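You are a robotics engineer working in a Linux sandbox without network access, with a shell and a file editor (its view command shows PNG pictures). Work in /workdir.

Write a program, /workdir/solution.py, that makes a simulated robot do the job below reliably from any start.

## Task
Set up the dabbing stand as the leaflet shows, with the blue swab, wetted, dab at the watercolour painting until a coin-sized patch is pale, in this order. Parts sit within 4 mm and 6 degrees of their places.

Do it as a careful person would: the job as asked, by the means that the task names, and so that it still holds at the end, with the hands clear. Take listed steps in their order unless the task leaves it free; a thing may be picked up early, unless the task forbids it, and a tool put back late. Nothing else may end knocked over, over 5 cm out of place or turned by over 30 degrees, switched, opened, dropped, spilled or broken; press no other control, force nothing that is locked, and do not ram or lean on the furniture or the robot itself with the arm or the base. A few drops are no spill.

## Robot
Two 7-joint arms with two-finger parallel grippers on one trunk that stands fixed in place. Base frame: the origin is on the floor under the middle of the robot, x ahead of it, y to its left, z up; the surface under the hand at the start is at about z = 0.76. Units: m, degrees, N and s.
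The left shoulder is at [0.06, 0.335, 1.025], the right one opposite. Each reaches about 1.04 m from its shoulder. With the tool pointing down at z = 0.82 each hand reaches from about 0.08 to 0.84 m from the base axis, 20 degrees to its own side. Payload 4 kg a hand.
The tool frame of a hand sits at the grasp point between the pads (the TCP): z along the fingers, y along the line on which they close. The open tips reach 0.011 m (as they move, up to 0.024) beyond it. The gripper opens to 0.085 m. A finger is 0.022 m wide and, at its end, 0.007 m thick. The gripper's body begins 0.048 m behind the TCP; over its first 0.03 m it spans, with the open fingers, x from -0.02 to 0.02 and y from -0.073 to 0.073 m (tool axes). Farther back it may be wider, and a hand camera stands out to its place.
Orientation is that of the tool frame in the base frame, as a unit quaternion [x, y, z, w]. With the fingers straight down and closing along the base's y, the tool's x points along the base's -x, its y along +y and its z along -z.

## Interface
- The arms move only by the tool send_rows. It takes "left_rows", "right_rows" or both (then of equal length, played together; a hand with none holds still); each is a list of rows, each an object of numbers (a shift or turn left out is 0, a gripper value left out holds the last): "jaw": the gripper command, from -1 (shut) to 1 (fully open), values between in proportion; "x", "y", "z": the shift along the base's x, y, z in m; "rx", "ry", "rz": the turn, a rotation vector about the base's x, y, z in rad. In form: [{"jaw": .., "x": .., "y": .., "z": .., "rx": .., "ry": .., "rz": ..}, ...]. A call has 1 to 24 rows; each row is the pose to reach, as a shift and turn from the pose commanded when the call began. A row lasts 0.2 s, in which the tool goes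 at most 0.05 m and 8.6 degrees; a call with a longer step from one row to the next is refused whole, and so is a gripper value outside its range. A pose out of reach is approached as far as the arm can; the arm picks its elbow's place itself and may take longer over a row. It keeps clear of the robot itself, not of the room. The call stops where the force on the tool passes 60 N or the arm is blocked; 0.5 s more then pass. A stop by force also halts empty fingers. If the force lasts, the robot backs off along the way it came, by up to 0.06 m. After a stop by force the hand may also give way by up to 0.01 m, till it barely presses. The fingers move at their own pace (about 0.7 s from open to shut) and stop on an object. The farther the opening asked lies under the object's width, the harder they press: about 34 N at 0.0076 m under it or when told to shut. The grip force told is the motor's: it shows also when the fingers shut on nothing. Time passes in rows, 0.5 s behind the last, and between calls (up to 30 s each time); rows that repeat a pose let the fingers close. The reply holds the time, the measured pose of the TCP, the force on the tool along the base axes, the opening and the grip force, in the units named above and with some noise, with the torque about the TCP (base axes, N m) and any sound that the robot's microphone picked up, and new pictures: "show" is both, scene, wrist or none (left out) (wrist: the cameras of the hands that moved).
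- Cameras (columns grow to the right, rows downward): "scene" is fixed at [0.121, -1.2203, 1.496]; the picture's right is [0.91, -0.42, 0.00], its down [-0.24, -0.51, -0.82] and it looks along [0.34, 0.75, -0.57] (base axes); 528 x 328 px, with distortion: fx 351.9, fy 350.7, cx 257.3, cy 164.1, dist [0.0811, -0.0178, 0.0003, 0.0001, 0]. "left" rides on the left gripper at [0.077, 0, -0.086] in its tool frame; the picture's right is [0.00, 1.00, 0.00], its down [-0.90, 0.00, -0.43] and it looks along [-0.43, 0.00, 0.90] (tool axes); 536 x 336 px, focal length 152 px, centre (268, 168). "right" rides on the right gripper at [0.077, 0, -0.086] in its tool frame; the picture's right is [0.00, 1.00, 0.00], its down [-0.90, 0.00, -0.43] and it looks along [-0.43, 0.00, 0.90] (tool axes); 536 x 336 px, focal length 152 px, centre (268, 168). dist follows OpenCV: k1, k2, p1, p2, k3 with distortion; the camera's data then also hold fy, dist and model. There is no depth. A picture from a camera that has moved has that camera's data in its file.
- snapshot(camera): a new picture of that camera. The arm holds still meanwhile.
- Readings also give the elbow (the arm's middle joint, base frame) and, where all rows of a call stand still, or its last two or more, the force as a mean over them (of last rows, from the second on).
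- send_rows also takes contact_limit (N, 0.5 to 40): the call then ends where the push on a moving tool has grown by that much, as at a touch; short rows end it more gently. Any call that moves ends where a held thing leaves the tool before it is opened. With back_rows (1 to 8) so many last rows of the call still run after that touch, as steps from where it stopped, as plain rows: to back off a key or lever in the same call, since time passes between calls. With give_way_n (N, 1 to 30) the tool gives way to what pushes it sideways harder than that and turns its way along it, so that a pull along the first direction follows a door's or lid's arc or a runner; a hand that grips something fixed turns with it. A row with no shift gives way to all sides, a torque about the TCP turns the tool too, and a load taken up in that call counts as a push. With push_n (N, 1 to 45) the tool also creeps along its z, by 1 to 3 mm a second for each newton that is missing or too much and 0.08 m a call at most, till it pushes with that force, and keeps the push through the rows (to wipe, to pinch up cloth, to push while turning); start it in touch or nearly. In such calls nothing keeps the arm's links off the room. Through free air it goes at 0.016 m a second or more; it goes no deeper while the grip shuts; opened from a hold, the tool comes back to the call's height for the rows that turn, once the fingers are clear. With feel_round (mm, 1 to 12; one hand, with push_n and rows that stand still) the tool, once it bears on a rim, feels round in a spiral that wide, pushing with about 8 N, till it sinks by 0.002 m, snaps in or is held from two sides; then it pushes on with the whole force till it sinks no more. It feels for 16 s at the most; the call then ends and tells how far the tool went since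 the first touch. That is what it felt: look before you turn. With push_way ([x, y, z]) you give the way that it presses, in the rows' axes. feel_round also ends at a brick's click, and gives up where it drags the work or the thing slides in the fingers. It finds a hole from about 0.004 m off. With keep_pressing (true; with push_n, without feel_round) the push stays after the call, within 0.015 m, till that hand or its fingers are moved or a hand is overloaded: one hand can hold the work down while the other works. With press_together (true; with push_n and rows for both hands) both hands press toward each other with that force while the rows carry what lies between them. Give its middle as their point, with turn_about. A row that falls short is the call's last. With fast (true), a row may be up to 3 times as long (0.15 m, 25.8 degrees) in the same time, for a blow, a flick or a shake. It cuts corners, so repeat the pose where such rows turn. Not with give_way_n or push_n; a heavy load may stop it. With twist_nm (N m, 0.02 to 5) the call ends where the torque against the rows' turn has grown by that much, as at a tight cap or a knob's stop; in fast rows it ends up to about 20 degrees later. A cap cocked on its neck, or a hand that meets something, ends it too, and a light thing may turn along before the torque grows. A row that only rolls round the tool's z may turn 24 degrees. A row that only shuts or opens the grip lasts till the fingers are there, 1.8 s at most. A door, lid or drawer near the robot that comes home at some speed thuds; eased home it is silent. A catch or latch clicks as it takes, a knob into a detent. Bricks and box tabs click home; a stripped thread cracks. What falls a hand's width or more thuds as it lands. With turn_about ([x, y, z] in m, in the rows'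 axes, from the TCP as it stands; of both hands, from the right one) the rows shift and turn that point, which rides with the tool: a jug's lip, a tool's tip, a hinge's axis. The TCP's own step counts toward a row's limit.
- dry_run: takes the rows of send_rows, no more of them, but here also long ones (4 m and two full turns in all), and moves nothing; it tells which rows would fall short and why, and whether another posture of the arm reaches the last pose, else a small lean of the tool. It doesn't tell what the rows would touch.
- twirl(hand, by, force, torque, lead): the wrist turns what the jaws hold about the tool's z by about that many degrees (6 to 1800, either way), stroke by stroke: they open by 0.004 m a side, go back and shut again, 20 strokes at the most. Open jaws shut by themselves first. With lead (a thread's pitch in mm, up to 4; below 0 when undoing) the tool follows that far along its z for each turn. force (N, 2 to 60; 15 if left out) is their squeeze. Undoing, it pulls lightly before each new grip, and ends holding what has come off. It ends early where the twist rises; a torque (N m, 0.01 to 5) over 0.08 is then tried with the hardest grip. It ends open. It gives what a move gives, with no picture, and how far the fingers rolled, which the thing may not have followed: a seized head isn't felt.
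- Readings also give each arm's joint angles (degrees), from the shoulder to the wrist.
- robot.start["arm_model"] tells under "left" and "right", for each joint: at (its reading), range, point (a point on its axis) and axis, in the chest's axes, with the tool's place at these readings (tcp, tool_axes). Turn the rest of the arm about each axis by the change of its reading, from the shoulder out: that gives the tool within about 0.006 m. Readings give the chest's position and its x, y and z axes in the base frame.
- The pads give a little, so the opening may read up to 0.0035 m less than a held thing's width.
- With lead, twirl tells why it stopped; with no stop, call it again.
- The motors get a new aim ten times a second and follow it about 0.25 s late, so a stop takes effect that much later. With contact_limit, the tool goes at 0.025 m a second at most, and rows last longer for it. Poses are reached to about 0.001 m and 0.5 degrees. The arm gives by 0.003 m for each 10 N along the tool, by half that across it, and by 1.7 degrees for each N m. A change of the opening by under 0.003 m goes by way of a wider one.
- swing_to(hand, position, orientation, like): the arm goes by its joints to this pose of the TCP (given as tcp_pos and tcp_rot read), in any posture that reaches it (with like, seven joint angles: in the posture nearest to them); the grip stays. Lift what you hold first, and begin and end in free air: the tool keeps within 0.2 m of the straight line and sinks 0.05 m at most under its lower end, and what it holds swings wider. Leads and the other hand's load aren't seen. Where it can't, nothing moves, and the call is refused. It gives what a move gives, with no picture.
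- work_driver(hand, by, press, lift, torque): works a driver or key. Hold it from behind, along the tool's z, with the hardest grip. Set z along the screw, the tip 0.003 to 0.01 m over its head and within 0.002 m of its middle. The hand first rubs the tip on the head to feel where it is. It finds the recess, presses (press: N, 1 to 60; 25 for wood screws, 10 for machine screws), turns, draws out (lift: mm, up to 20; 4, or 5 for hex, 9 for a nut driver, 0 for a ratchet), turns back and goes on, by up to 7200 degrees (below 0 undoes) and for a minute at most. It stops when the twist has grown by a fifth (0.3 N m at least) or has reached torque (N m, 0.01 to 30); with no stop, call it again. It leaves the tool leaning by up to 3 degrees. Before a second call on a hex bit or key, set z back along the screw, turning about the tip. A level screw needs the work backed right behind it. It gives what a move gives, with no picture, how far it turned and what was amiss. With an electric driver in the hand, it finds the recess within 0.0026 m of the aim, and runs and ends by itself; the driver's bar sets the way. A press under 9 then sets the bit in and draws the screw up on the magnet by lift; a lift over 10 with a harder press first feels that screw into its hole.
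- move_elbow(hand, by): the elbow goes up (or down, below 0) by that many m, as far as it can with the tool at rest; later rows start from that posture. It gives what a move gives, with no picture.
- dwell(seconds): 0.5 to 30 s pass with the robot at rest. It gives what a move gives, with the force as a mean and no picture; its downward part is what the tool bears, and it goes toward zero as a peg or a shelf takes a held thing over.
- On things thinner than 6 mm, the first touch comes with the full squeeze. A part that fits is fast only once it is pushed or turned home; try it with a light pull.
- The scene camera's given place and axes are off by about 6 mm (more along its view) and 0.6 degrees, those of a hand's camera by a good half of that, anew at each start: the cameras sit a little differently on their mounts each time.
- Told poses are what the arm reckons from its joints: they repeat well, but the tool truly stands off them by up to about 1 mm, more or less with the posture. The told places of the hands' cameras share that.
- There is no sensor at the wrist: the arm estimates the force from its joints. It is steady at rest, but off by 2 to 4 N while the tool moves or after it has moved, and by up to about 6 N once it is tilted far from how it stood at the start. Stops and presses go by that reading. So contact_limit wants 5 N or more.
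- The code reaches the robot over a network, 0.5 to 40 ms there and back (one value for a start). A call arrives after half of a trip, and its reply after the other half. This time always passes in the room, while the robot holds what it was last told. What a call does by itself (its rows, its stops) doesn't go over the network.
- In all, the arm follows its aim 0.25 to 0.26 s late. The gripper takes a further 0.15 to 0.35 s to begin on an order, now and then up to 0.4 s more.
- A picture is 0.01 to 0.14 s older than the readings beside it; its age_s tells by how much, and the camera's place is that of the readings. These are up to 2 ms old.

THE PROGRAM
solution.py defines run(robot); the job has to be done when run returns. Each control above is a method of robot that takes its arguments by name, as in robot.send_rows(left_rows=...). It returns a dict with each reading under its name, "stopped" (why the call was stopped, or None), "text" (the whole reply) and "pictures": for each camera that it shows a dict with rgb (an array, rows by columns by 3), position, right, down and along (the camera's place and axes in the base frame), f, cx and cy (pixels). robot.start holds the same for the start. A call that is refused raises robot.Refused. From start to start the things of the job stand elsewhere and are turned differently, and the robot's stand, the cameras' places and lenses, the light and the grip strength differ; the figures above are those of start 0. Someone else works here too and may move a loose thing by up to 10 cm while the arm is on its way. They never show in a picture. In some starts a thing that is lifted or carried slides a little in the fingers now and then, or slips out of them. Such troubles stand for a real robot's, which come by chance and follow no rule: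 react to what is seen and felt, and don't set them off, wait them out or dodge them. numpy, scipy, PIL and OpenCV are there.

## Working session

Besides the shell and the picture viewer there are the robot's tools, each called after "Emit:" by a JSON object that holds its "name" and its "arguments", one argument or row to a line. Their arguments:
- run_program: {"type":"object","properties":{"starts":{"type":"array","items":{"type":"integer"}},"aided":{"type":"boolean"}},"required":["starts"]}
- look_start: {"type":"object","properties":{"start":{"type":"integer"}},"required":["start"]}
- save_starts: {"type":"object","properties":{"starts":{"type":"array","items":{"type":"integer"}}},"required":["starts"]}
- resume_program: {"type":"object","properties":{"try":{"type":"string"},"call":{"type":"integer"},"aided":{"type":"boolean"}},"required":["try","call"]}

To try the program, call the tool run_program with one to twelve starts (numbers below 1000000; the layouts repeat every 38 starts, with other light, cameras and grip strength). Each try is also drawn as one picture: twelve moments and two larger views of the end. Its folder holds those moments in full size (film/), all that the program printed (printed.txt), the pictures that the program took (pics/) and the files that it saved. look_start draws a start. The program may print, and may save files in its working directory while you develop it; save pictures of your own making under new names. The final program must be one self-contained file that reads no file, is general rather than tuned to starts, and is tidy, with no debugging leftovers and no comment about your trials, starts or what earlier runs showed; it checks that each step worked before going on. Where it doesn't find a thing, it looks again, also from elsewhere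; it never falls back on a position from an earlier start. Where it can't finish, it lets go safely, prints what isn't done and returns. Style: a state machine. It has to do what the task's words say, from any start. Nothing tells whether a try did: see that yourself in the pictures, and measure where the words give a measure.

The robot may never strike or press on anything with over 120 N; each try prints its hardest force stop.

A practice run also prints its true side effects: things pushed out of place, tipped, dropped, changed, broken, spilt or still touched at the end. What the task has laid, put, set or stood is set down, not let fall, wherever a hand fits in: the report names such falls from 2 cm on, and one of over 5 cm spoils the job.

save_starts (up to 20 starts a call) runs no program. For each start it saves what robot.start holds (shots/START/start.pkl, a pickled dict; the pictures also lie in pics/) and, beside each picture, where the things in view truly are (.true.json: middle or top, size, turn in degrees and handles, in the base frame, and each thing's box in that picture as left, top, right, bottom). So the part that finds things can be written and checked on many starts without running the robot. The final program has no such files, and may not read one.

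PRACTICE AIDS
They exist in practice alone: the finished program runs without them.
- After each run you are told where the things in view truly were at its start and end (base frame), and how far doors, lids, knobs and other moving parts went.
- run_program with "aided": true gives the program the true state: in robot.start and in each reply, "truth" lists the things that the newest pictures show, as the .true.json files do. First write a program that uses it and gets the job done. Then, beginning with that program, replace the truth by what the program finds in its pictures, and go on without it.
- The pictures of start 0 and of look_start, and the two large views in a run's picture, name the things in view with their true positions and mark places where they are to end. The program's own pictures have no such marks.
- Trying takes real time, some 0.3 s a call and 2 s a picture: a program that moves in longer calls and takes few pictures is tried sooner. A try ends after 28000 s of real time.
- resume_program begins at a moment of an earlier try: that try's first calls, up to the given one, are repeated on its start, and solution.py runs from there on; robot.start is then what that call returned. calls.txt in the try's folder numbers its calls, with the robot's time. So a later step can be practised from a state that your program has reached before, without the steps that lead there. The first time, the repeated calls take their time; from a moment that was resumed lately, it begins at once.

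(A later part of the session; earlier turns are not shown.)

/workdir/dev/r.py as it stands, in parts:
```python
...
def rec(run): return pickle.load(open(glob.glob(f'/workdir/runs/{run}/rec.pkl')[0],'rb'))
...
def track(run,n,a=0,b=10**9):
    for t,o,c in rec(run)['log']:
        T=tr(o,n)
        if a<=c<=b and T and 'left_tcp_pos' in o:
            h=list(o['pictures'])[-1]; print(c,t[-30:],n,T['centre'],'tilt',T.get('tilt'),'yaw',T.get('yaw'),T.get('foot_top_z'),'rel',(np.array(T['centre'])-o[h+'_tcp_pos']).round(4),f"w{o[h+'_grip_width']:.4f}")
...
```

Emit:
{"name": "run_program", "arguments": {
  "starts": [1026,1027,1031,1034,1035,1040,1043,1044,1045,1046,1048,1049],
  "aided": true
}}

```text
start 1026: the program ran to its end; ended at 669 s after 328 calls; force stops 0; side effects: none; picture: runs/024_start1026/film.png
truly, at the start (base frame, m): stone dabbing stand middle [0.473, -0.1, 0.772], turned 4.0 degrees; pink blotting block middle [0.309, -0.175, 0.774], turned 93.0 degrees; yellow rinse cup middle [0.322, -0.268, 0.782], turned 142.0 degrees; blue water cup middle [0.464, 0.027, 0.788], turned 136.0 degrees; black swab pot middle [0.491, -0.27, 0.78], turned -53.0 degrees; blue swab middle [0.78, 0.289, 0.803], turned -79.0 degrees; watercolour painting middle [0.729, -0.222, 0.761], its own corners [[0.627, -0.074, 0.76], [0.627, -0.37, 0.76], [0.83, -0.37, 0.76], [0.83, -0.074, 0.76]], 100% lying open; yellow cup board middle [0.439, -0.378, 0.765], turned -94.0 degrees; bottom strip of masking tape middle [0.627, -0.156, 0.76], its own corners [[0.615, -0.066, 0.76], [0.615, -0.246, 0.76], [0.639, -0.245, 0.761], [0.638, -0.066, 0.76]], 100% lying open; folded paper towel middle [0.643, -0.338, 0.763], its own corners [[0.567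, -0.391, 0.761], [0.638, -0.434, 0.761], [0.636, -0.432, 0.761], [0.566, -0.39, 0.761]], 35% lying open; blue cup board middle [0.439, 0.041, 0.765], turned -87.0 degrees; used cotton swab middle [0.699, -0.111, 0.765], turned -62.0 degrees; pencil sketch of a flower middle [0.705, -0.366, 0.76], its own corners [[0.578, -0.236, 0.76], [0.545, -0.448, 0.76], [0.83, -0.497, 0.76], [0.869, -0.279, 0.76]], 100% lying open; left strip of masking tape middle [0.744, -0.076, 0.761], its own corners [[0.616, -0.064, 0.76], [0.616, -0.089, 0.76], [0.867, -0.086, 0.76], [0.876, -0.063, 0.76]], 100% lying open
truly, at the end (base frame, m): stone dabbing stand middle [0.473, -0.1, 0.772], turned 4.0 degrees; pink blotting block middle [0.472, -0.072, 0.786], turned 3.0 degrees; yellow rinse cup middle [0.389, -0.106, 0.794], turned 160.0 degrees; blue water cup middle [0.559, -0.094, 0.794], turned 127.0 degrees; black swab pot middle [0.476, -0.127, 0.792], turned -95.0 degrees; blue swab middle [0.789, 0.291, 0.779], turned -95.0 degrees; watercolour painting middle [0.729, -0.222, 0.761], its own corners [[0.627, -0.074, 0.76], [0.627, -0.37, 0.76], [0.83, -0.37, 0.76], [0.83, -0.074, 0.76]], 100% lying open; yellow cup board middle [0.439, -0.378, 0.765], turned -94.0 degrees; dabbing stand leaflet middle [0.628, -0.703, 0.893], turned -86.0 degrees; painting rag middle [0.647, 0.458, 0.761], its own corners [[0.528, 0.576, 0.761], [0.536, 0.339, 0.761], [0.757, 0.344, 0.761], [0.75, 0.581, 0.761]], 100% lying open
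truly, parts that move: paint box lid turns from 0 (shut) to 180 (open) degrees: 180 at the start, 180 to 180 on the way, 180 at the end
The pink block sits in its recess.
The black pot sits in its recess.
The yellow cup sits in its recess.
seat_part: stopped in row 6 (right hand): the held thing left the tool; the commanded pose is now the measured one
The blue cup has left the fingers.
The blue cup sits in its recess.
The swab has left the fingers.
On the way out: stopped in row 4 (left hand): the held thing left the tool; the commanded pose is now the measured one
wet_swab: the blue cup isn't where it was
wet_swab: the blue cup isn't where it was
dab: the swab met the paper early
wet_swab: the blue cup isn't where it was
return_swab: the left hand fell short
return_swab: the holder has been moved
return_swab: the swab doesn't go into its holder
return_swab: the swab doesn't go into its holder
return_swab: the left hand fell short
return_swab: the holder has been moved
Not done: no pale patch of a coin's size has been seen.

start 1027: the program ran to its end; ended at 804 s after 398 calls; force stops 0; side effects: none; picture: runs/024_start1027/film.png
truly, at the start (base frame, m): stone dabbing stand middle [0.357, -0.095, 0.772], turned -5.0 degrees; pink blotting block middle [0.308, -0.247, 0.774], turned -47.0 degrees; yellow rinse cup middle [0.387, -0.401, 0.788], turned -97.0 degrees; blue water cup middle [0.476, 0.11, 0.788], turned -77.0 degrees; black swab pot middle [0.291, 0.03, 0.78], turned 70.0 degrees; blue swab middle [0.692, 0.353, 0.803], turned -96.0 degrees; watercolour painting middle [0.679, -0.172, 0.761], its own corners [[0.577, -0.023, 0.76], [0.577, -0.32, 0.76], [0.78, -0.32, 0.76], [0.78, -0.023, 0.76]], 100% lying open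; bottom strip of masking tape middle [0.577, -0.106, 0.76], its own corners [[0.565, -0.015, 0.76], [0.565, -0.196, 0.76], [0.589, -0.195, 0.761], [0.588, -0.015, 0.76]], 100% lying open; folded paper towel middle [0.593, -0.288, 0.763], its own corners [[0.517, -0.341, 0.761], [0.588, -0.383, 0.761], [0.586, -0.382, 0.761], [0.516, -0.34, 0.761]], 35% lying open; blue cup board middle [0.435, 0.101, 0.765], turned -77.0 degrees; right strip of masking tape middle [0.678, -0.176, 0.761], its own corners [[0.578, -0.166, 0.76], [0.578, -0.189, 0.761], [0.778, -0.186, 0.761], [0.779, -0.164, 0.76]], 100% lying open; used cotton swab middle [0.649, -0.061, 0.765], turned -62.0 degrees; pencil sketch of a flower middle [0.656, -0.316, 0.76], its own corners [[0.528, -0.186, 0.76], [0.495, -0.398, 0.76], [0.78, -0.447, 0.76], [0.819, -0.229, 0.76]], 100% lying open; paint box lid middle [0.7, 0.211, 0.763], turned to 180.0 degrees (shut 0.0, open 180.0); stone swab holder middle [0.692, 0.353, 0.772], turned -96.0 degrees; yellow cup board middle [0.344, -0.356, 0.765], turned -115.0 degrees
truly, at the end (base frame, m): stone dabbing stand middle [0.357, -0.095, 0.772], turned -5.0 degrees; pink blotting block middle [0.36, -0.068, 0.786], turned -4.0 degrees; yellow rinse cup middle [0.273, -0.087, 0.794], turned -102.0 degrees; blue water cup middle [0.441, -0.101, 0.794], turned -81.0 degrees; black swab pot middle [0.354, -0.122, 0.792], turned 27.0 degrees; watercolour painting middle [0.679, -0.172, 0.761], its own corners [[0.577, -0.023, 0.76], [0.577, -0.32, 0.76], [0.78, -0.32, 0.76], [0.78, -0.023, 0.76]], 100% lying open; yellow cup board middle [0.344, -0.356, 0.765], turned -115.0 degrees; dabbing stand leaflet middle [0.626, -0.659, 0.893], turned -91.0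 degrees; painting rag middle [0.597, 0.508, 0.761], its own corners [[0.478, 0.627, 0.761], [0.486, 0.389, 0.761], [0.707, 0.394, 0.761], [0.7, 0.631, 0.761]], 100% lying open
truly, parts that move: paint box lid turns from 0 (shut) to 180 (open) degrees: 180 at the start, 180 to 180 on the way, 180 at the end; mister's pump head slides from 0 (shut) to 5 (open) mm: -0 at the start, -0 to -0 on the way, -0 at the end
The pink block sits in its recess.
The black pot sits in its recess.
The yellow cup sits in its recess.
The blue cup sits in its recess.
wet_swab: stopped in row 13 (left hand): the held thing left the tool; the commanded pose is now the measured one
The swab has left the fingers.
On the way out: stopped in row 21 (left hand): the held thing left the tool; the commanded pose is now the measured one
The swab has left the fingers.
recover_swab: stopped in row 2 (left hand): the held thing left the tool; the commanded pose is now the measured one
The swab has left the fingers.
The pale patch is 26 mm wide; 62% of its colour is gone.
The job is done.

start 1031: the program ran to its end; ended at 875 s after 404 calls; force stops 0; side effects: none; picture: runs/024_start1031/film.png
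truly, at the start (base frame, m): stone dabbing stand middle [0.422, -0.05, 0.772], turned -85.0 degrees; pink blotting block middle [0.34, -0.279, 0.78], turned -121.0 degrees; yellow rinse cup middle [0.284, -0.076, 0.782], turned -135.0 degrees; blue water cup middle [0.459, 0.163, 0.788], turned -106.0 degrees; black swab pot middle [0.38, 0.328, 0.78], turned -107.0 degrees; watercolour painting middle [0.679, -0.122, 0.761], its own corners [[0.577, 0.026, 0.76], [0.577, -0.27, 0.76], [0.78, -0.27, 0.76], [0.78, 0.026, 0.76]], 100% lying open; blue cup board middle [0.418, 0.174, 0.765], turned -106.0 degrees; stone swab holder middle [0.682, 0.382, 0.772], turned -104.0 degrees; paint box lid middle [0.7, 0.261, 0.763], turned to 180.0 degrees (shut 0.0, open 180.0); bottom strip of masking tape middle [0.577, -0.056, 0.76], its own corners [[0.565, 0.034, 0.76], [0.565, -0.146, 0.76], [0.589, -0.145, 0.761], [0.588, 0.034, 0.76]], 100% lying open; round brush no. 6 middle [0.711, 0.17, 0.77], turned -1.0 degrees; yellow cup board middle [0.337, -0.29, 0.765], turned -100.0 degrees; watercolour paint box middle [0.703, 0.109, 0.767], turned -89.0 degrees; painting rag middle [0.597, 0.558, 0.761], its own corners [[0.479, 0.677, 0.761], [0.486, 0.439, 0.761], [0.707, 0.444, 0.761], [0.7, 0.681, 0.761]], 100% lying open; folded paper towel middle [0.593, -0.238, 0.763], its own corners [[0.517, -0.291, 0.761], [0.588, -0.333, 0.761], [0.586, -0.332, 0.761], [0.516, -0.29, 0.761]], 35% lying open; right strip of masking tape middle [0.678, -0.126, 0.761], its own corners [[0.578, -0.116, 0.76], [0.578, -0.139, 0.761], [0.778, -0.137, 0.761], [0.779, -0.114, 0.76]], 100% lying open
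truly, at the end (base frame, m): stone dabbing stand middle [0.422, -0.05, 0.772], turned -85.0 degrees; pink blotting block middle [0.45, -0.048, 0.786], turned -85.0 degrees; yellow rinse cup middle [0.415, 0.035, 0.794], turned -114.0 degrees; blue water cup middle [0.43, -0.134, 0.794], turned -100.0 degrees; black swab pot middle [0.395, -0.052, 0.792], turned -147.0 degrees; watercolour painting middle [0.679, -0.122, 0.761], its own corners [[0.577, 0.026, 0.76], [0.577, -0.27, 0.76], [0.78, -0.27, 0.76], [0.78, 0.026, 0.76]], 100% lying open; dabbing stand leaflet middle [0.622, -0.611, 0.893], turned -88.0 degrees; painting rag middle [0.597, 0.558, 0.761], its own corners [[0.479, 0.677, 0.761], [0.486, 0.439, 0.761], [0.707, 0.444, 0.761], [0.7, 0.681, 0.761]], 100% lying open; yellow cup board middle [0.337, -0.29, 0.765], turned -100.0 degrees
truly, parts that move: paint box lid turns from 0 (shut) to 180 (open) degrees: 180 at the start, 180 to 180 on the way, 180 at the end
pick_part: the pink block isn't where it seemed to be
pick_part: the pink block is nowhere to be seen
pick_part: the pink block isn't where it seemed to be
pick_part: the pink block is nowhere to be seen
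The pink block sits in its recess.
The black pot sits in its recess.
The yellow cup sits in its recess.
The blue cup sits in its recess.
The pale patch is 26 mm wide; 62% of its colour is gone.
The job is done.

start 1034: the program ran to its end; ended at 643 s after 328 calls; force stops 0; side effects: none; picture: runs/024_start1034/film.png
truly, at the start (base frame, m): stone dabbing stand middle [0.418, -0.109, 0.772], turned 150.0 degrees; pink blotting block middle [0.348, -0.444, 0.774], turned 79.0 degrees; yellow rinse cup middle [0.481, -0.487, 0.782], turned 175.0 degrees; blue water cup middle [0.496, 0.091, 0.788], turned -169.0 degrees; black swab pot middle [0.479, 0.171, 0.78], turned -24.0 degrees; blue swab middle [0.738, 0.281, 0.803], turned -72.0 degrees; watercolour painting middle [0.729, -0.222, 0.761], its own corners [[0.627, -0.074, 0.76], [0.627, -0.37, 0.76], [0.83, -0.37, 0.76], [0.83, -0.074, 0.76]], 100% lying open; yellow cup board middle [0.387, -0.337, 0.765], turned -74.0 degrees; folded paper towel middle [0.643, -0.338, 0.763], its own corners [[0.567, -0.391, 0.761], [0.638, -0.434, 0.761], [0.636, -0.432, 0.761], [0.566, -0.39, 0.761]], 35% lying open; used cotton swab middle [0.699, -0.111, 0.765], turned -62.0 degrees; blue cup board middle [0.48, 0.07, 0.765], turned -90.0 degrees; pencil sketch of a flower middle [0.705, -0.366, 0.76], its own corners [[0.578, -0.236, 0.76], [0.545, -0.448, 0.76], [0.83, -0.497, 0.76], [0.869, -0.279, 0.76]], 100% lying open; left strip of masking tape middle [0.744, -0.076, 0.761], its own corners [[0.616, -0.064, 0.76], [0.616, -0.089, 0.76], [0.867, -0.086, 0.76], [0.876, -0.063, 0.76]], 100% lying open; watercolour paint box middle [0.753, 0.009, 0.767], turned -89.0 degrees
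truly, at the end (base frame, m): stone dabbing stand middle [0.418, -0.109, 0.772], turned 150.0 degrees; pink blotting block middle [0.405, -0.133, 0.786], turned 150.0 degrees; yellow rinse cup middle [0.493, -0.151, 0.794], turned -158.0 degrees; blue water cup middle [0.345, -0.067, 0.794], turned 177.0 degrees; black swab pot middle [0.432, -0.085, 0.792], turned -9.0 degrees; watercolour painting middle [0.729, -0.222, 0.761], its own corners [[0.627, -0.074, 0.76], [0.627, -0.37, 0.76], [0.83, -0.37, 0.76], [0.83, -0.074, 0.76]], 100% lying open; yellow cup board middle [0.387, -0.337, 0.765], turned -74.0 degrees; dabbing stand leaflet middle [0.643, -0.709, 0.893], turned -92.0 degrees; painting rag middle [0.647, 0.458, 0.761], its own corners [[0.528, 0.576, 0.761], [0.536, 0.339, 0.761], [0.757, 0.344, 0.761], [0.75, 0.581, 0.761]], 100% lying open
truly, parts that move: paint box lid turns from 0 (shut) to 180 (open) degrees: 180 at the start, 180 to 180 on the way, 180 at the end
The pink block sits in its recess.
pick_part: the black pot isn't where it seemed to be
The black pot sits in its recess.
seat_part: stopped in row 6 (right hand): the held thing left the tool; the commanded pose is now the measured one
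The yellow cup has left the fingers.
The yellow cup sits in its recess.
The blue cup sits in its recess.
The pale patch is 26 mm wide; 63% of its colour is gone.
The job is done.

start 1035: the program ran to its end; ended at 630 s after 306 calls; force stops 0; side effects: none; picture: runs/024_start1035/film.png
truly, at the start (base frame, m): stone dabbing stand middle [0.431, -0.099, 0.772], turned -23.0 degrees; pink blotting block middle [0.417, -0.468, 0.774], turned -9.0 degrees; yellow rinse cup middle [0.387, -0.334, 0.788], turned 41.0 degrees; blue water cup middle [0.508, 0.083, 0.788], turned -95.0 degrees; black swab pot middle [0.448, 0.182, 0.78], turned 151.0 degrees; blue swab middle [0.776, 0.283, 0.803], turned -82.0 degrees; watercolour painting middle [0.729, -0.222, 0.761], its own corners [[0.627, -0.073, 0.76], [0.627, -0.37, 0.76], [0.83, -0.37, 0.76], [0.83, -0.073, 0.76]], 100% lying open; bottom strip of masking tape middle [0.627, -0.156, 0.76], its own corners [[0.615, -0.065, 0.76], [0.615, -0.246, 0.76], [0.639, -0.245, 0.761], [0.638, -0.065, 0.76]], 100% lying open; yellow cup board middle [0.413, -0.345, 0.765], turned -89.0 degrees; folded paper towel middle [0.643, -0.338, 0.763], its own corners [[0.567, -0.391, 0.761], [0.638, -0.433, 0.761], [0.636, -0.432, 0.761], [0.566, -0.39, 0.761]], 35% lying open; used cotton swab middle [0.699, -0.111, 0.765], turned -62.0 degrees; blue cup board middle [0.48, 0.07, 0.765], turned -90.0 degrees; right strip of masking tape middle [0.728, -0.226, 0.761], its own corners [[0.628, -0.216, 0.76], [0.628, -0.239, 0.761], [0.828, -0.236, 0.761], [0.829, -0.214, 0.76]], 100% lying open; pencil sketch of a flower middle [0.706, -0.366, 0.76], its own corners [[0.578, -0.236, 0.76], [0.545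, -0.448, 0.76], [0.83, -0.497, 0.76], [0.869, -0.279, 0.76]], 100% lying open; left strip of masking tape middle [0.744, -0.076, 0.761], its own corners [[0.616, -0.064, 0.76], [0.616, -0.089, 0.76], [0.867, -0.086, 0.76], [0.876, -0.063, 0.76]], 100% lying open; watercolour paint box middle [0.753, 0.009, 0.767], turned -89.0 degrees
truly, at the end (base frame, m): stone dabbing stand middle [0.431, -0.099, 0.772], turned -23.0 degrees; pink blotting block middle [0.441, -0.074, 0.786], turned -23.0 degrees; yellow rinse cup middle [0.353, -0.066, 0.794], turned 78.0 degrees; blue water cup middle [0.509, -0.132, 0.794], turned -103.0 degrees; black swab pot middle [0.42, -0.125, 0.792], turned 173.0 degrees; watercolour painting middle [0.729, -0.222, 0.761], its own corners [[0.627, -0.073, 0.76], [0.627, -0.37, 0.76], [0.83, -0.37, 0.76], [0.83, -0.073, 0.76]], 100% lying open; yellow cup board middle [0.413, -0.345, 0.765], turned -89.0 degrees; dabbing stand leaflet middle [0.626, -0.706, 0.893], turned -92.0 degrees; painting rag middle [0.647, 0.458, 0.761], its own corners [[0.528, 0.577, 0.761], [0.536, 0.339, 0.761], [0.757, 0.344, 0.761], [0.75, 0.581, 0.761]], 100% lying open
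truly, parts that move: paint box lid turns from 0 (shut) to 180 (open) degrees: 180 at the start, 180 to 180 on the way, 180 at the end
The pink block sits in its recess.
The black pot sits in its recess.
The yellow cup sits in its recess.
The blue cup sits in its recess.
The pale patch is 26 mm wide; 63% of its colour is gone.
The job is done.

start 1040: the program ran to its end; ended at 621 s after 303 calls; force stops 0; side effects: none; picture: runs/024_start1040/film.png
truly, at the start (base frame, m): stone dabbing stand middle [0.389, -0.09, 0.772], turned -87.0 degrees; pink blotting block middle [0.27, -0.184, 0.774], turned 101.0 degrees; yellow rinse cup middle [0.368, -0.522, 0.782], turned -97.0 degrees; blue water cup middle [0.41, 0.165, 0.788], turned 153.0 degrees; black swab pot middle [0.258, -0.103, 0.78], turned -52.0 degrees; watercolour painting middle [0.679, -0.172, 0.761], its own corners [[0.577, -0.024, 0.76], [0.577, -0.32, 0.76], [0.78, -0.32, 0.76], [0.78, -0.024, 0.76]], 100% lying open; blue cup board middle [0.391, 0.139, 0.765], turned -86.0 degrees; paint box lid middle [0.7, 0.211, 0.763], turned to 180.0 degrees (shut 0.0, open 180.0); stone swab holder middle [0.682, 0.343, 0.772], turned -71.0 degrees; round brush no. 6 middle [0.711, 0.12, 0.77], turned -1.0 degrees; watercolour paint box middle [0.703, 0.059, 0.767], turned -89.0 degrees; yellow cup board middle [0.38, -0.32, 0.765], turned -90.0 degrees; bottom strip of masking tape middle [0.577, -0.106, 0.76], its own corners [[0.565, -0.016, 0.76], [0.565, -0.196, 0.76], [0.589, -0.195, 0.761], [0.588, -0.016, 0.76]], 100% lying open; folded paper towel middle [0.593, -0.288, 0.763], its own corners [[0.517, -0.341, 0.761], [0.588, -0.383, 0.761], [0.586, -0.382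, 0.761], [0.516, -0.34, 0.761]], 35% lying open; used cotton swab middle [0.649, -0.061, 0.765], turned -62.0 degrees; painting rag middle [0.597, 0.508, 0.761], its own corners [[0.479, 0.627, 0.761], [0.486, 0.389, 0.761], [0.707, 0.394, 0.761], [0.7, 0.631, 0.761]], 100% lying open
truly, at the end (base frame, m): stone dabbing stand middle [0.389, -0.09, 0.772], turned -87.0 degrees; pink blotting block middle [0.416, -0.089, 0.786], turned 94.0 degrees; yellow rinse cup middle [0.385, -0.006, 0.794], turned -49.0 degrees; blue water cup middle [0.394, -0.175, 0.794], turned 156.0 degrees; black swab pot middle [0.362, -0.091, 0.792], turned 11.0 degrees; watercolour painting middle [0.679, -0.172, 0.761], its own corners [[0.577, -0.024, 0.76], [0.577, -0.32, 0.76], [0.78, -0.32, 0.76], [0.78, -0.024, 0.76]], 100% lying open; dabbing stand leaflet middle [0.549, -0.653, 0.893], turned -90.0 degrees; yellow cup board middle [0.38, -0.32, 0.765], turned -90.0 degrees; painting rag middle [0.597, 0.508, 0.761], its own corners [[0.479, 0.627, 0.761], [0.486, 0.389, 0.761], [0.707, 0.394, 0.761], [0.7, 0.631, 0.761]], 100% lying open
truly, parts that move: paint box lid turns from 0 (shut) to 180 (open) degrees: 180 at the start, 180 to 180 on the way, 180 at the end
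The pink block sits in its recess.
The black pot sits in its recess.
The yellow cup sits in its recess.
The blue cup sits in its recess.
The pale patch is 27 mm wide; 64% of its colour is gone.
The job is done.

start 1043: the program ran to its end; ended at 631 s after 305 calls; force stops 0; side effects: none; picture: runs/024_start1043/film.png
truly, at the start (base frame, m): stone dabbing stand middle [0.416, -0.049, 0.772], turned 151.0 degrees; pink blotting block middle [0.465, -0.273, 0.78], turned -89.0 degrees; yellow rinse cup middle [0.297, -0.257, 0.782], turned 37.0 degrees; blue water cup middle [0.513, 0.159, 0.788], turned -80.0 degrees; black swab pot middle [0.488, 0.302, 0.78], turned 178.0 degrees; blue swab middle [0.738, 0.403, 0.803], turned -83.0 degrees; watercolour painting middle [0.729, -0.122, 0.761], its own corners [[0.627, 0.026, 0.76], [0.627, -0.27, 0.76], [0.83, -0.27, 0.76], [0.83, 0.026, 0.76]], 100% lying open; blue cup board middle [0.472, 0.152, 0.765], turned -80.0 degrees; yellow cup board middle [0.444, -0.276, 0.765], turned -90.0 degrees; bottom strip of masking tape middle [0.627, -0.056, 0.76], its own corners [[0.615, 0.034, 0.76], [0.615, -0.146, 0.76], [0.639, -0.145, 0.761], [0.638, 0.034, 0.76]], 100% lying open; folded paper towel middle [0.643, -0.238, 0.763], its own corners [[0.567, -0.291, 0.761], [0.638, -0.334, 0.761], [0.636, -0.332, 0.761], [0.566, -0.29, 0.761]], 35% lying open; right strip of masking tape middle [0.728, -0.126, 0.761], its own corners [[0.628, -0.116, 0.76], [0.628, -0.139, 0.761], [0.828, -0.137, 0.761], [0.829, -0.114, 0.76]], 100% lying open; pencil sketch of a flower middle [0.705, -0.266, 0.76], its own corners [[0.578, -0.136, 0.76], [0.545, -0.348, 0.76], [0.83, -0.397, 0.76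], [0.869, -0.179, 0.76]], 100% lying open; paint box lid middle [0.75, 0.261, 0.763], turned to 180.0 degrees (shut 0.0, open 180.0); stone swab holder middle [0.738, 0.403, 0.772], turned -83.0 degrees; round brush no. 6 middle [0.761, 0.17, 0.77], turned -1.0 degrees
truly, at the end (base frame, m): stone dabbing stand middle [0.416, -0.049, 0.772], turned 151.0 degrees; pink blotting block middle [0.404, -0.072, 0.786], turned -29.0 degrees; yellow rinse cup middle [0.492, -0.09, 0.794], turned 39.0 degrees; blue water cup middle [0.342, -0.008, 0.794], turned -108.0 degrees; black swab pot middle [0.43, -0.024, 0.792], turned 179.0 degrees; watercolour painting middle [0.729, -0.122, 0.761], its own corners [[0.627, 0.026, 0.76], [0.627, -0.27, 0.76], [0.83, -0.27, 0.76], [0.83, 0.026, 0.76]], 100% lying open; dabbing stand leaflet middle [0.588, -0.604, 0.893], turned -87.0 degrees; painting rag middle [0.647, 0.558, 0.761], its own corners [[0.529, 0.676, 0.761], [0.536, 0.439, 0.761], [0.757, 0.444, 0.761], [0.75, 0.681, 0.761]], 100% lying open; yellow cup board middle [0.444, -0.276, 0.765], turned -90.0 degrees
truly, parts that move: paint box lid turns from 0 (shut) to 180 (open) degrees: 180 at the start, 180 to 180 on the way, 180 at the end; mister's pump head slides from 0 (shut) to 5 (open) mm: -0 at the start, -0 to -0 on the way, -0 at the end
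The pink block sits in its recess.
The black pot sits in its recess.
The yellow cup sits in its recess.
The blue cup sits in its recess.
The pale patch is 26 mm wide; 65% of its colour is gone.
The job is done.

start 1044: the program ran to its end; ended at 643 s after 311 calls; force stops 0; side effects: none; picture: runs/024_start1044/film.png
truly, at the start (base frame, m): stone dabbing stand middle [0.388, -0.085, 0.772], turned -14.0 degrees; pink blotting block middle [0.281, -0.224, 0.774], turned -173.0 degrees; yellow rinse cup middle [0.387, -0.321, 0.788], turned -28.0 degrees; blue water cup middle [0.423, 0.15, 0.788], turned -87.0 degrees; black swab pot middle [0.267, 0.032, 0.78], turned 3.0 degrees; watercolour painting middle [0.679, -0.172, 0.761], its own corners [[0.577, -0.024, 0.76], [0.577, -0.32, 0.76], [0.78, -0.32, 0.76], [0.78, -0.024, 0.76]], 100% lying open; blue cup board middle [0.438, 0.127, 0.765], turned -84.0 degrees; bottom strip of masking tape middle [0.577, -0.106, 0.76], its own corners [[0.565, -0.016, 0.76], [0.565, -0.196, 0.76], [0.589, -0.195, 0.761], [0.588, -0.016, 0.76]], 100% lying open; yellow cup board middle [0.386, -0.314, 0.765], turned -100.0 degrees; folded paper towel middle [0.593, -0.288, 0.763], its own corners [[0.517, -0.341, 0.761], [0.588, -0.383, 0.761], [0.586, -0.382, 0.761], [0.516, -0.34, 0.761]], 35% lying open; paint box lid middle [0.7, 0.211, 0.763], turned to 180.0 degrees (shut 0.0, open 180.0); stone swab holder middle [0.681, 0.331, 0.772], turned -73.0 degrees; left strip of masking tape middle [0.694, -0.026, 0.761], its own corners [[0.566, -0.014, 0.76], [0.566, -0.039, 0.76], [0.817, -0.036, 0.76], [0.826, -0.013, 0.76]], 100% lying open; pencil sketch of a flower middle [0.655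, -0.316, 0.76], its own corners [[0.528, -0.186, 0.76], [0.495, -0.398, 0.76], [0.78, -0.447, 0.76], [0.819, -0.229, 0.76]], 100% lying open; round brush no. 6 middle [0.711, 0.12, 0.77], turned -1.0 degrees; watercolour paint box middle [0.703, 0.059, 0.767], turned -89.0 degrees
truly, at the end (base frame, m): stone dabbing stand middle [0.388, -0.085, 0.772], turned -14.0 degrees; pink blotting block middle [0.394, -0.059, 0.786], turned 166.0 degrees; yellow rinse cup middle [0.305, -0.065, 0.794], turned 3.0 degrees; blue water cup middle [0.471, -0.106, 0.794], turned -102.0 degrees; black swab pot middle [0.381, -0.113, 0.792], turned -25.0 degrees; watercolour painting middle [0.679, -0.172, 0.761], its own corners [[0.577, -0.024, 0.76], [0.577, -0.32, 0.76], [0.78, -0.32, 0.76], [0.78, -0.024, 0.76]], 100% lying open; dabbing stand leaflet middle [0.561, -0.66, 0.893], turned -90.0 degrees; yellow cup board middle [0.386, -0.314, 0.765], turned -100.0 degrees; painting rag middle [0.597, 0.508, 0.761], its own corners [[0.479, 0.627, 0.761], [0.486, 0.389, 0.761], [0.707, 0.394, 0.761], [0.7, 0.631, 0.761]], 100% lying open
truly, parts that move: paint box lid turns from 0 (shut) to 180 (open) degrees: 180 at the start, 180 to 180 on the way, 180 at the end
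The pink block sits in its recess.
pick_part: the black pot isn't where it seemed to be
The black pot sits in its recess.
The yellow cup sits in its recess.
The blue cup sits in its recess.
The pale patch is 28 mm wide; 65% of its colour is gone.
The job is done.

start 1045: the program ran to its end; ended at 634 s after 303 calls; force stops 0; side effects: none; picture: runs/024_start1045/film.png
truly, at the start (base frame, m): stone dabbing stand middle [0.428, 0.001, 0.772], turned -81.0 degrees; pink blotting block middle [0.277, -0.041, 0.774], turned 12.0 degrees; yellow rinse cup middle [0.349, -0.236, 0.788], turned -85.0 degrees; blue water cup middle [0.464, 0.218, 0.788], turned 95.0 degrees; black swab pot middle [0.298, 0.079, 0.78], turned -106.0 degrees; blue swab middle [0.706, 0.451, 0.803], turned -86.0 degrees; watercolour painting middle [0.679, -0.072, 0.761], its own corners [[0.577, 0.076, 0.76], [0.577, -0.22, 0.76], [0.78, -0.22, 0.76], [0.78, 0.076, 0.76]], 100% lying open; stone swab holder middle [0.706, 0.451, 0.772], turned -86.0 degrees; painting rag middle [0.597, 0.608, 0.761], its own corners [[0.479, 0.727, 0.761], [0.486, 0.489, 0.761], [0.707, 0.494, 0.761], [0.7, 0.731, 0.761]], 100% lying open; blue cup board middle [0.437, 0.243, 0.765], turned -88.0 degrees; paint box lid middle [0.7, 0.311, 0.763], turned to 180.0 degrees (shut 0.0, open 180.0); yellow cup board middle [0.344, -0.239, 0.765], turned -94.0 degrees; bottom strip of masking tape middle [0.577, -0.006, 0.76], its own corners [[0.565, 0.084, 0.76], [0.565, -0.096, 0.76], [0.589, -0.095, 0.761], [0.588, 0.084, 0.76]], 100% lying open; round brush no. 6 middle [0.711, 0.22, 0.77], turned -1.0 degrees; folded paper towel middle [0.593, -0.188, 0.763], its own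 corners [[0.517, -0.241, 0.761], [0.588, -0.283, 0.761], [0.586, -0.282, 0.761], [0.516, -0.24, 0.761]], 35% lying open; used cotton swab middle [0.649, 0.039, 0.765], turned -62.0 degrees
truly, at the end (base frame, m): stone dabbing stand middle [0.428, 0.001, 0.772], turned -81.0 degrees; pink blotting block middle [0.455, 0.005, 0.786], turned -81.0 degrees; yellow rinse cup middle [0.415, 0.085, 0.794], turned -73.0 degrees; blue water cup middle [0.442, -0.084, 0.794], turned 105.0 degrees; black swab pot middle [0.401, -0.004, 0.792], turned -136.0 degrees; blue swab middle [0.706, 0.45, 0.803], turned -100.0 degrees; watercolour painting middle [0.679, -0.072, 0.761], its own corners [[0.577, 0.076, 0.76], [0.577, -0.22, 0.76], [0.78, -0.22, 0.76], [0.78, 0.076, 0.76]], 100% lying open; dabbing stand leaflet middle [0.538, -0.556, 0.893], turned -88.0 degrees; painting rag middle [0.597, 0.608, 0.761], its own corners [[0.479, 0.727, 0.761], [0.486, 0.489, 0.761], [0.707, 0.494, 0.761], [0.7, 0.731, 0.761]], 100% lying open; yellow cup board middle [0.344, -0.239, 0.765], turned -94.0 degrees; blue cup board middle [0.437, 0.243, 0.765], turned -88.0 degrees
truly, parts that move: paint box lid turns from 0 (shut) to 180 (open) degrees: 180 at the start, 180 to 180 on the way, 180 at the end
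The pink block sits in its recess.
The black pot sits in its recess.
The yellow cup sits in its recess.
The blue cup sits in its recess.
The pale patch is 27 mm wide; 63% of its colour is gone.
The job is done.

start 1046: the program ran to its end; ended at 644 s after 312 calls; force stops 0; side effects: none; picture: runs/024_start1046/film.png
truly, at the start (base frame, m): stone dabbing stand middle [0.425, -0.061, 0.772], turned -99.0 degrees; pink blotting block middle [0.301, -0.018, 0.774], turned 75.0 degrees; yellow rinse cup middle [0.399, -0.405, 0.782], turned -38.0 degrees; blue water cup middle [0.468, 0.215, 0.788], turned -107.0 degrees; black swab pot middle [0.371, 0.223, 0.78], turned 178.0 degrees; blue swab middle [0.737, 0.392, 0.803], turned -121.0 degrees; watercolour painting middle [0.729, -0.122, 0.761], its own corners [[0.627, 0.026, 0.76], [0.627, -0.27, 0.76], [0.83, -0.27, 0.76], [0.83, 0.026, 0.76]], 100% lying open; painting rag middle [0.647, 0.558, 0.761], its own corners [[0.529, 0.676, 0.761], [0.536, 0.439, 0.761], [0.757, 0.444, 0.761], [0.75, 0.681, 0.761]], 100% lying open; stone swab holder middle [0.737, 0.392, 0.772], turned -121.0 degrees; yellow cup board middle [0.43, -0.27, 0.765], turned -90.0 degrees; bottom strip of masking tape middle [0.627, -0.056, 0.76], its own corners [[0.615, 0.034, 0.76], [0.615, -0.146, 0.76], [0.639, -0.145, 0.761], [0.638, 0.034, 0.76]], 100% lying open; blue cup board middle [0.456, 0.186, 0.765], turned -61.0 degrees; paint box lid middle [0.75, 0.261, 0.763], turned to 180.0 degrees (shut 0.0, open 180.0); folded paper towel middle [0.643, -0.238, 0.763], its own corners [[0.567, -0.291, 0.761], [0.638, -0.334, 0.761], [0.636, -0.332, 0.761], [0.566, -0.29, 0.761]], 35% lying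 open; right strip of masking tape middle [0.728, -0.126, 0.761], its own corners [[0.628, -0.116, 0.76], [0.628, -0.139, 0.761], [0.828, -0.137, 0.761], [0.829, -0.114, 0.76]], 100% lying open; round brush no. 6 middle [0.761, 0.17, 0.77], turned -1.0 degrees
truly, at the end (base frame, m): stone dabbing stand middle [0.425, -0.061, 0.772], turned -99.0 degrees; pink blotting block middle [0.452, -0.066, 0.786], turned 81.0 degrees; yellow rinse cup middle [0.438, 0.023, 0.794], turned -16.0 degrees; blue water cup middle [0.412, -0.145, 0.794], turned -115.0 degrees; black swab pot middle [0.398, -0.057, 0.792], turned 154.0 degrees; watercolour painting middle [0.729, -0.122, 0.761], its own corners [[0.627, 0.026, 0.76], [0.627, -0.27, 0.76], [0.83, -0.27, 0.76], [0.83, 0.026, 0.76]], 100% lying open; dabbing stand leaflet middle [0.606, -0.613, 0.893], turned -93.0 degrees; painting rag middle [0.647, 0.558, 0.761], its own corners [[0.529, 0.676, 0.761], [0.536, 0.439, 0.761], [0.757, 0.444, 0.761], [0.75, 0.681, 0.761]], 100% lying open; yellow cup board middle [0.43, -0.27, 0.765], turned -90.0 degrees
truly, parts that move: paint box lid turns from 0 (shut) to 180 (open) degrees: 180 at the start, 180 to 180 on the way, 180 at the end
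The pink block sits in its recess.
pick_part: the black pot isn't where it seemed to be
The black pot sits in its recess.
The yellow cup sits in its recess.
The blue cup sits in its recess.
The pale patch is 26 mm wide; 63% of its colour is gone.
The job is done.

start 1048: the program ran to its end; ended at 634 s after 312 calls; force stops 0; side effects: none; picture: runs/024_start1048/film.png
truly, at the start (base frame, m): stone dabbing stand middle [0.429, -0.053, 0.772], turned -100.0 degrees; pink blotting block middle [0.41, -0.307, 0.78], turned -107.0 degrees; yellow rinse cup middle [0.308, -0.162, 0.782], turned -175.0 degrees; blue water cup middle [0.416, 0.138, 0.788], turned -56.0 degrees; black swab pot middle [0.389, 0.32, 0.78], turned 128.0 degrees; blue swab middle [0.703, 0.393, 0.803], turned -79.0 degrees; watercolour painting middle [0.679, -0.122, 0.761], its own corners [[0.577, 0.026, 0.76], [0.577, -0.27, 0.76], [0.78, -0.27, 0.76], [0.78, 0.026, 0.76]], 100% lying open; bottom strip of masking tape middle [0.577, -0.056, 0.76], its own corners [[0.565, 0.034, 0.76], [0.565, -0.146, 0.76], [0.589, -0.145, 0.761], [0.588, 0.034, 0.76]], 100% lying open; stone swab holder middle [0.703, 0.393, 0.772], turned -79.0 degrees; blue cup board middle [0.428, 0.153, 0.765], turned -87.0 degrees; paint box lid middle [0.7, 0.261, 0.763], turned to 180.0 degrees (shut 0.0, open 180.0); used cotton swab middle [0.649, -0.011, 0.765], turned -62.0 degrees; folded paper towel middle [0.593, -0.238, 0.763], its own corners [[0.517, -0.291, 0.761], [0.588, -0.333, 0.761], [0.586, -0.332, 0.761], [0.516, -0.29, 0.761]], 35% lying open; painting rag middle [0.597, 0.558, 0.761], its own corners [[0.479, 0.677, 0.761], [0.486, 0.439, 0.761], [0.707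, 0.444, 0.761], [0.7, 0.681, 0.761]], 100% lying open; right strip of masking tape middle [0.678, -0.126, 0.761], its own corners [[0.578, -0.116, 0.76], [0.578, -0.139, 0.761], [0.778, -0.137, 0.761], [0.779, -0.114, 0.76]], 100% lying open; yellow cup board middle [0.37, -0.307, 0.765], turned -111.0 degrees
truly, at the end (base frame, m): stone dabbing stand middle [0.429, -0.053, 0.772], turned -100.0 degrees; pink blotting block middle [0.456, -0.057, 0.786], turned -100.0 degrees; yellow rinse cup middle [0.444, 0.031, 0.794], turned 164.0 degrees; blue water cup middle [0.415, -0.137, 0.794], turned -54.0 degrees; black swab pot middle [0.402, -0.048, 0.792], turned 84.0 degrees; watercolour painting middle [0.679, -0.122, 0.761], its own corners [[0.577, 0.026, 0.76], [0.577, -0.27, 0.76], [0.78, -0.27, 0.76], [0.78, 0.026, 0.76]], 100% lying open; dabbing stand leaflet middle [0.611, -0.611, 0.893], turned -87.0 degrees; painting rag middle [0.597, 0.558, 0.761], its own corners [[0.479, 0.677, 0.761], [0.486, 0.439, 0.761], [0.707, 0.444, 0.761], [0.7, 0.681, 0.761]], 100% lying open; yellow cup board middle [0.37, -0.307, 0.765], turned -111.0 degrees
truly, parts that move: paint box lid turns from 0 (shut) to 180 (open) degrees: 180 at the start, 180 to 180 on the way, 180 at the end
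The pink block sits in its recess.
The black pot sits in its recess.
The yellow cup sits in its recess.
The blue cup sits in its recess.
The pale patch is 28 mm wide; 63% of its colour is gone.
The job is done.

start 1049: the program ran to its end; ended at 635 s after 304 calls; force stops 0; side effects: none; picture: runs/024_start1049/film.png
truly, at the start (base frame, m): stone dabbing stand middle [0.425, -0.048, 0.772], turned -94.0 degrees; pink blotting block middle [0.286, -0.089, 0.774], turned -22.0 degrees; yellow rinse cup middle [0.307, -0.171, 0.782], turned 111.0 degrees; blue water cup middle [0.401, 0.175, 0.788], turned -39.0 degrees; black swab pot middle [0.272, 0.022, 0.78], turned -144.0 degrees; blue swab middle [0.711, 0.409, 0.803], turned -83.0 degrees; watercolour painting middle [0.679, -0.122, 0.761], its own corners [[0.577, 0.026, 0.76], [0.577, -0.27, 0.76], [0.78, -0.27, 0.76], [0.78, 0.026, 0.76]], 100% lying open; bottom strip of masking tape middle [0.577, -0.056, 0.76], its own corners [[0.565, 0.034, 0.76], [0.565, -0.146, 0.76], [0.589, -0.145, 0.761], [0.588, 0.034, 0.76]], 100% lying open; blue cup board middle [0.441, 0.178, 0.765], turned -99.0 degrees; used cotton swab middle [0.649, -0.011, 0.765], turned -62.0 degrees; painting rag middle [0.597, 0.558, 0.761], its own corners [[0.479, 0.677, 0.761], [0.486, 0.439, 0.761], [0.707, 0.444, 0.761], [0.7, 0.681, 0.761]], 100% lying open; stone swab holder middle [0.711, 0.409, 0.772], turned -83.0 degrees; folded paper towel middle [0.593, -0.238, 0.763], its own corners [[0.517, -0.291, 0.761], [0.588, -0.333, 0.761], [0.586, -0.332, 0.761], [0.516, -0.29, 0.761]], 35% lying open; right strip of masking tape middle [0.678, -0.126, 0.761], its own corners [[0.578,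 -0.116, 0.76], [0.578, -0.139, 0.761], [0.778, -0.137, 0.761], [0.779, -0.114, 0.76]], 100% lying open; paint box lid middle [0.7, 0.261, 0.763], turned to 180.0 degrees (shut 0.0, open 180.0); yellow cup board middle [0.392, -0.304, 0.765], turned -92.0 degrees
truly, at the end (base frame, m): stone dabbing stand middle [0.425, -0.049, 0.772], turned -94.0 degrees; pink blotting block middle [0.451, -0.051, 0.786], turned -94.0 degrees; yellow rinse cup middle [0.429, 0.037, 0.794], turned 125.0 degrees; blue water cup middle [0.419, -0.133, 0.794], turned -42.0 degrees; black swab pot middle [0.397, -0.047, 0.792], turned -102.0 degrees; watercolour painting middle [0.679, -0.122, 0.761], its own corners [[0.577, 0.026, 0.76], [0.577, -0.27, 0.76], [0.78, -0.27, 0.76], [0.78, 0.026, 0.76]], 100% lying open; dabbing stand leaflet middle [0.551, -0.607, 0.893], turned -91.0 degrees; painting rag middle [0.597, 0.558, 0.761], its own corners [[0.479, 0.677, 0.761], [0.486, 0.439, 0.761], [0.707, 0.444, 0.761], [0.7, 0.681, 0.761]], 100% lying open; yellow cup board middle [0.392, -0.304, 0.765], turned -92.0 degrees
truly, parts that move: paint box lid turns from 0 (shut) to 180 (open) degrees: 180 at the start, 180 to 180 on the way, 180 at the end
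The pink block sits in its recess.
The black pot sits in its recess.
The yellow cup sits in its recess.
The blue cup sits in its recess.
The pale patch is 26 mm wide; 61% of its colour is gone.
The job is done.
```

```bash
cd /workdir/dev; python3 - <<'E'
from r import *
R=rec('024_start1026')
prev=None
for i,c in enumerate(R['calls']):
    t=[x for x in c[1].split('/') if x[0]!='_']
    s=t[0] if t else ''
    if s!=prev: print(i,s,end=' | '); prev=s
print()
track('024_start1026','swab',100,330)
E
```

```text
0  | 1 get_ready | 3 use | 4 get_ready | 7 use | 8 get_ready | 10 use | 11 calibrate | 20 use | 21 calibrate | 27 pick_part | 30 use | 31 pick_part | 38 seat_part | 45 use | 48 pick_part | 58 seat_part | 65 use | 68 pick_part | 75 seat_part | 82 use | 85 pick_part | 92 seat_part | 93 decide | 94 use | 97 pick_part | 104 seat_part | 111 use | 114 check_stand | 116 use | 117 choose_patch | 121 look_for | 124 use | 125 swab_in_holder | 126 take_swab | 127 use | 128 take_swab | 135 decide | 136 use | 139 recover_swab | 142 use | 145 take_swab | 152 decide | 153 wet_swab | 155 decide | 156 return_swab | 164 use | 167 check_stand | 169 use | 170 take_swab | 177 decide | 178 wet_swab | 180 decide | 181 return_swab | 188 use | 191 check_stand | 193 use | 194 take_swab | 201 decide | 202 wet_swab | 205 dab | 210 decide | 211 wet_swab | 217 dab | 230 decide | 231 wet_swab | 237 dab | 253 decide | 254 wet_swab | 260 dab | 275 decide | 276 wet_swab | 281 decide | 282 return_swab | 289 decide | 290 return_swab | 292 decide | 293 return_swab | 301 decide | 302 return_swab | 310 decide | 311 return_swab | 318 decide | 319 return_swab | 321 give_up | 326 finish | 
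129 /take_swab/swab_in_holder/look swab [0.78, 0.289, 0.803] tilt 0 yaw -79.0 [0.766, 0.84] rel [ 0.0355  0.0378 -0.097 ] w0.0605
130 /take_swab/swab_in_holder/look swab [0.78, 0.289, 0.803] tilt 0 yaw -79.0 [0.766, 0.84] rel [ 0.0412  0.0039 -0.0637] w0.0405
140 cover_swab/swab_in_holder/look swab [0.784, 0.29, 0.803] tilt 7 yaw -52.0 [0.766, 0.84] rel [ 0.0391  0.0354 -0.0964] w0.0605
141 cover_swab/swab_in_holder/look swab [0.784, 0.29, 0.803] tilt 7 yaw -52.0 [0.766, 0.84] rel [ 0.0457  0.0048 -0.0636] w0.0405
146 /take_swab/swab_in_holder/look swab [0.784, 0.29, 0.803] tilt 7 yaw -52.0 [0.766, 0.84] rel [ 0.0389  0.035  -0.0965] w0.0605
147 /take_swab/swab_in_holder/look swab [0.784, 0.29, 0.803] tilt 7 yaw -52.0 [0.766, 0.84] rel [ 0.0449  0.0045 -0.0633] w0.0405
154 un_code/wet_swab/carry_swab/go swab [0.558, -0.095, 0.883] tilt 0 yaw -89.0 [0.846, 0.92] rel [ 0.0094 -0.0057 -0.0152] w0.0024
157 code/return_swab/carry_swab/go swab [0.78, 0.289, 0.883] tilt 0 yaw -52.0 [0.846, 0.92] rel [ 0.0108  0.0009 -0.0152] w0.0024
163 ain/_run_code/return_swab/look swab [0.78, 0.289, 0.803] tilt 0 yaw -53.0 [0.766, 0.84] rel [ 0.0468  0.0038 -0.0591] w0.0400
171 /take_swab/swab_in_holder/look swab [0.78, 0.289, 0.803] tilt 0 yaw -53.0 [0.766, 0.84] rel [ 0.035   0.0339 -0.0971] w0.0599
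172 /take_swab/swab_in_holder/look swab [0.78, 0.289, 0.803] tilt 0 yaw -53.0 [0.766, 0.84] rel [ 0.0407  0.0042 -0.0637] w0.0400
179 un_code/wet_swab/carry_swab/go swab [0.558, -0.095, 0.882] tilt 2 yaw -91.0 [0.845, 0.919] rel [ 0.0094 -0.0058 -0.0163] w0.0024
182 code/return_swab/carry_swab/go swab [0.78, 0.29, 0.882] tilt 2 yaw -53.0 [0.845, 0.919] rel [ 0.0112  0.0014 -0.0162] w0.0024
187 ain/_run_code/return_swab/look swab [0.779, 0.29, 0.803] tilt 0 yaw -53.0 [0.766, 0.84] rel [ 0.0442  0.0056 -0.0659] w0.0400
195 /take_swab/swab_in_holder/look swab [0.779, 0.29, 0.803] tilt 0 yaw -53.0 [0.766, 0.84] rel [ 0.034   0.0346 -0.0972] w0.0599
196 /take_swab/swab_in_holder/look swab [0.779, 0.29, 0.803] tilt 0 yaw -53.0 [0.766, 0.84] rel [ 0.0403  0.005  -0.0633] w0.0400
203 un_code/wet_swab/carry_swab/go swab [0.561, -0.096, 0.87] tilt 7 yaw -91.0 [0.833, 0.907] rel [ 0.0119 -0.0066 -0.0276] w0.0024
212 un_code/wet_swab/carry_swab/go swab [0.39, -0.107, 0.87] tilt 8 yaw -103.0 [0.833, 0.907] rel [ 0.0096 -0.0089 -0.0275] w0.0024
215 un_code/wet_swab/carry_swab/go swab [0.561, -0.096, 0.869] tilt 8 yaw -91.0 [0.832, 0.906] rel [ 0.0119 -0.007  -0.0276] w0.0024
232 un_code/wet_swab/carry_swab/go swab [0.39, -0.107, 0.87] tilt 8 yaw -103.0 [0.833, 0.907] rel [ 0.0099 -0.0091 -0.0274] w0.0024
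235 un_code/wet_swab/carry_swab/go swab [0.561, -0.096, 0.869] tilt 8 yaw -91.0 [0.832, 0.906] rel [ 0.0123 -0.0068 -0.0276] w0.0024
255 un_code/wet_swab/carry_swab/go swab [0.391, -0.107, 0.869] tilt 8 yaw -103.0 [0.832, 0.906] rel [ 0.0106 -0.0088 -0.028 ] w0.0024
258 un_code/wet_swab/carry_swab/go swab [0.561, -0.096, 0.869] tilt 8 yaw -91.0 [0.831, 0.906] rel [ 0.0121 -0.0071 -0.0273] w0.0024
277 un_code/wet_swab/carry_swab/go swab [0.39, -0.107, 0.87] tilt 8 yaw -103.0 [0.833, 0.907] rel [ 0.0101 -0.0095 -0.0273] w0.0024
280 un_code/wet_swab/carry_swab/go swab [0.561, -0.096, 0.869] tilt 8 yaw -91.0 [0.832, 0.906] rel [ 0.0123 -0.0073 -0.0279] w0.0024
283 code/return_swab/carry_swab/go swab [0.783, 0.29, 0.87] tilt 8 yaw -54.0 [0.833, 0.907] rel [ 0.0143  0.0016 -0.0278] w0.0024
291 code/return_swab/carry_swab/go swab [0.783, 0.291, 0.869] tilt 9 yaw -52.0 [0.832, 0.906] rel [ 0.0138  0.0018 -0.0274] w0.0024
294 code/return_swab/carry_swab/go swab [0.779, 0.287, 0.87] tilt 9 yaw -53.0 [0.833, 0.907] rel [ 0.0136  0.0015 -0.0272] w0.0024
300 ain/_run_code/return_swab/look swab [0.781, 0.287, 0.869] tilt 11 yaw -54.0 [0.832, 0.906] rel [ 0.0133  0.0012 -0.0277] w0.0024
303 code/return_swab/carry_swab/go swab [0.778, 0.286, 0.87] tilt 11 yaw -54.0 [0.833, 0.907] rel [ 0.0133  0.0013 -0.0275] w0.0024
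309 ain/_run_code/return_swab/look swab [0.778, 0.293, 0.873] tilt 20 yaw -52.0 [0.837, 0.909] rel [ 0.0115  0.0013 -0.0264] w0.0024
312 code/return_swab/carry_swab/go swab [0.766, 0.291, 0.871] tilt 19 yaw -52.0 [0.835, 0.907] rel [ 0.0111  0.0013 -0.0267] w0.0024
320 code/return_swab/carry_swab/go swab [0.763, 0.291, 0.872] tilt 34 yaw -58.0 [0.84, 0.904] rel [ 0.0085  0.0016 -0.0247] w0.0024
```

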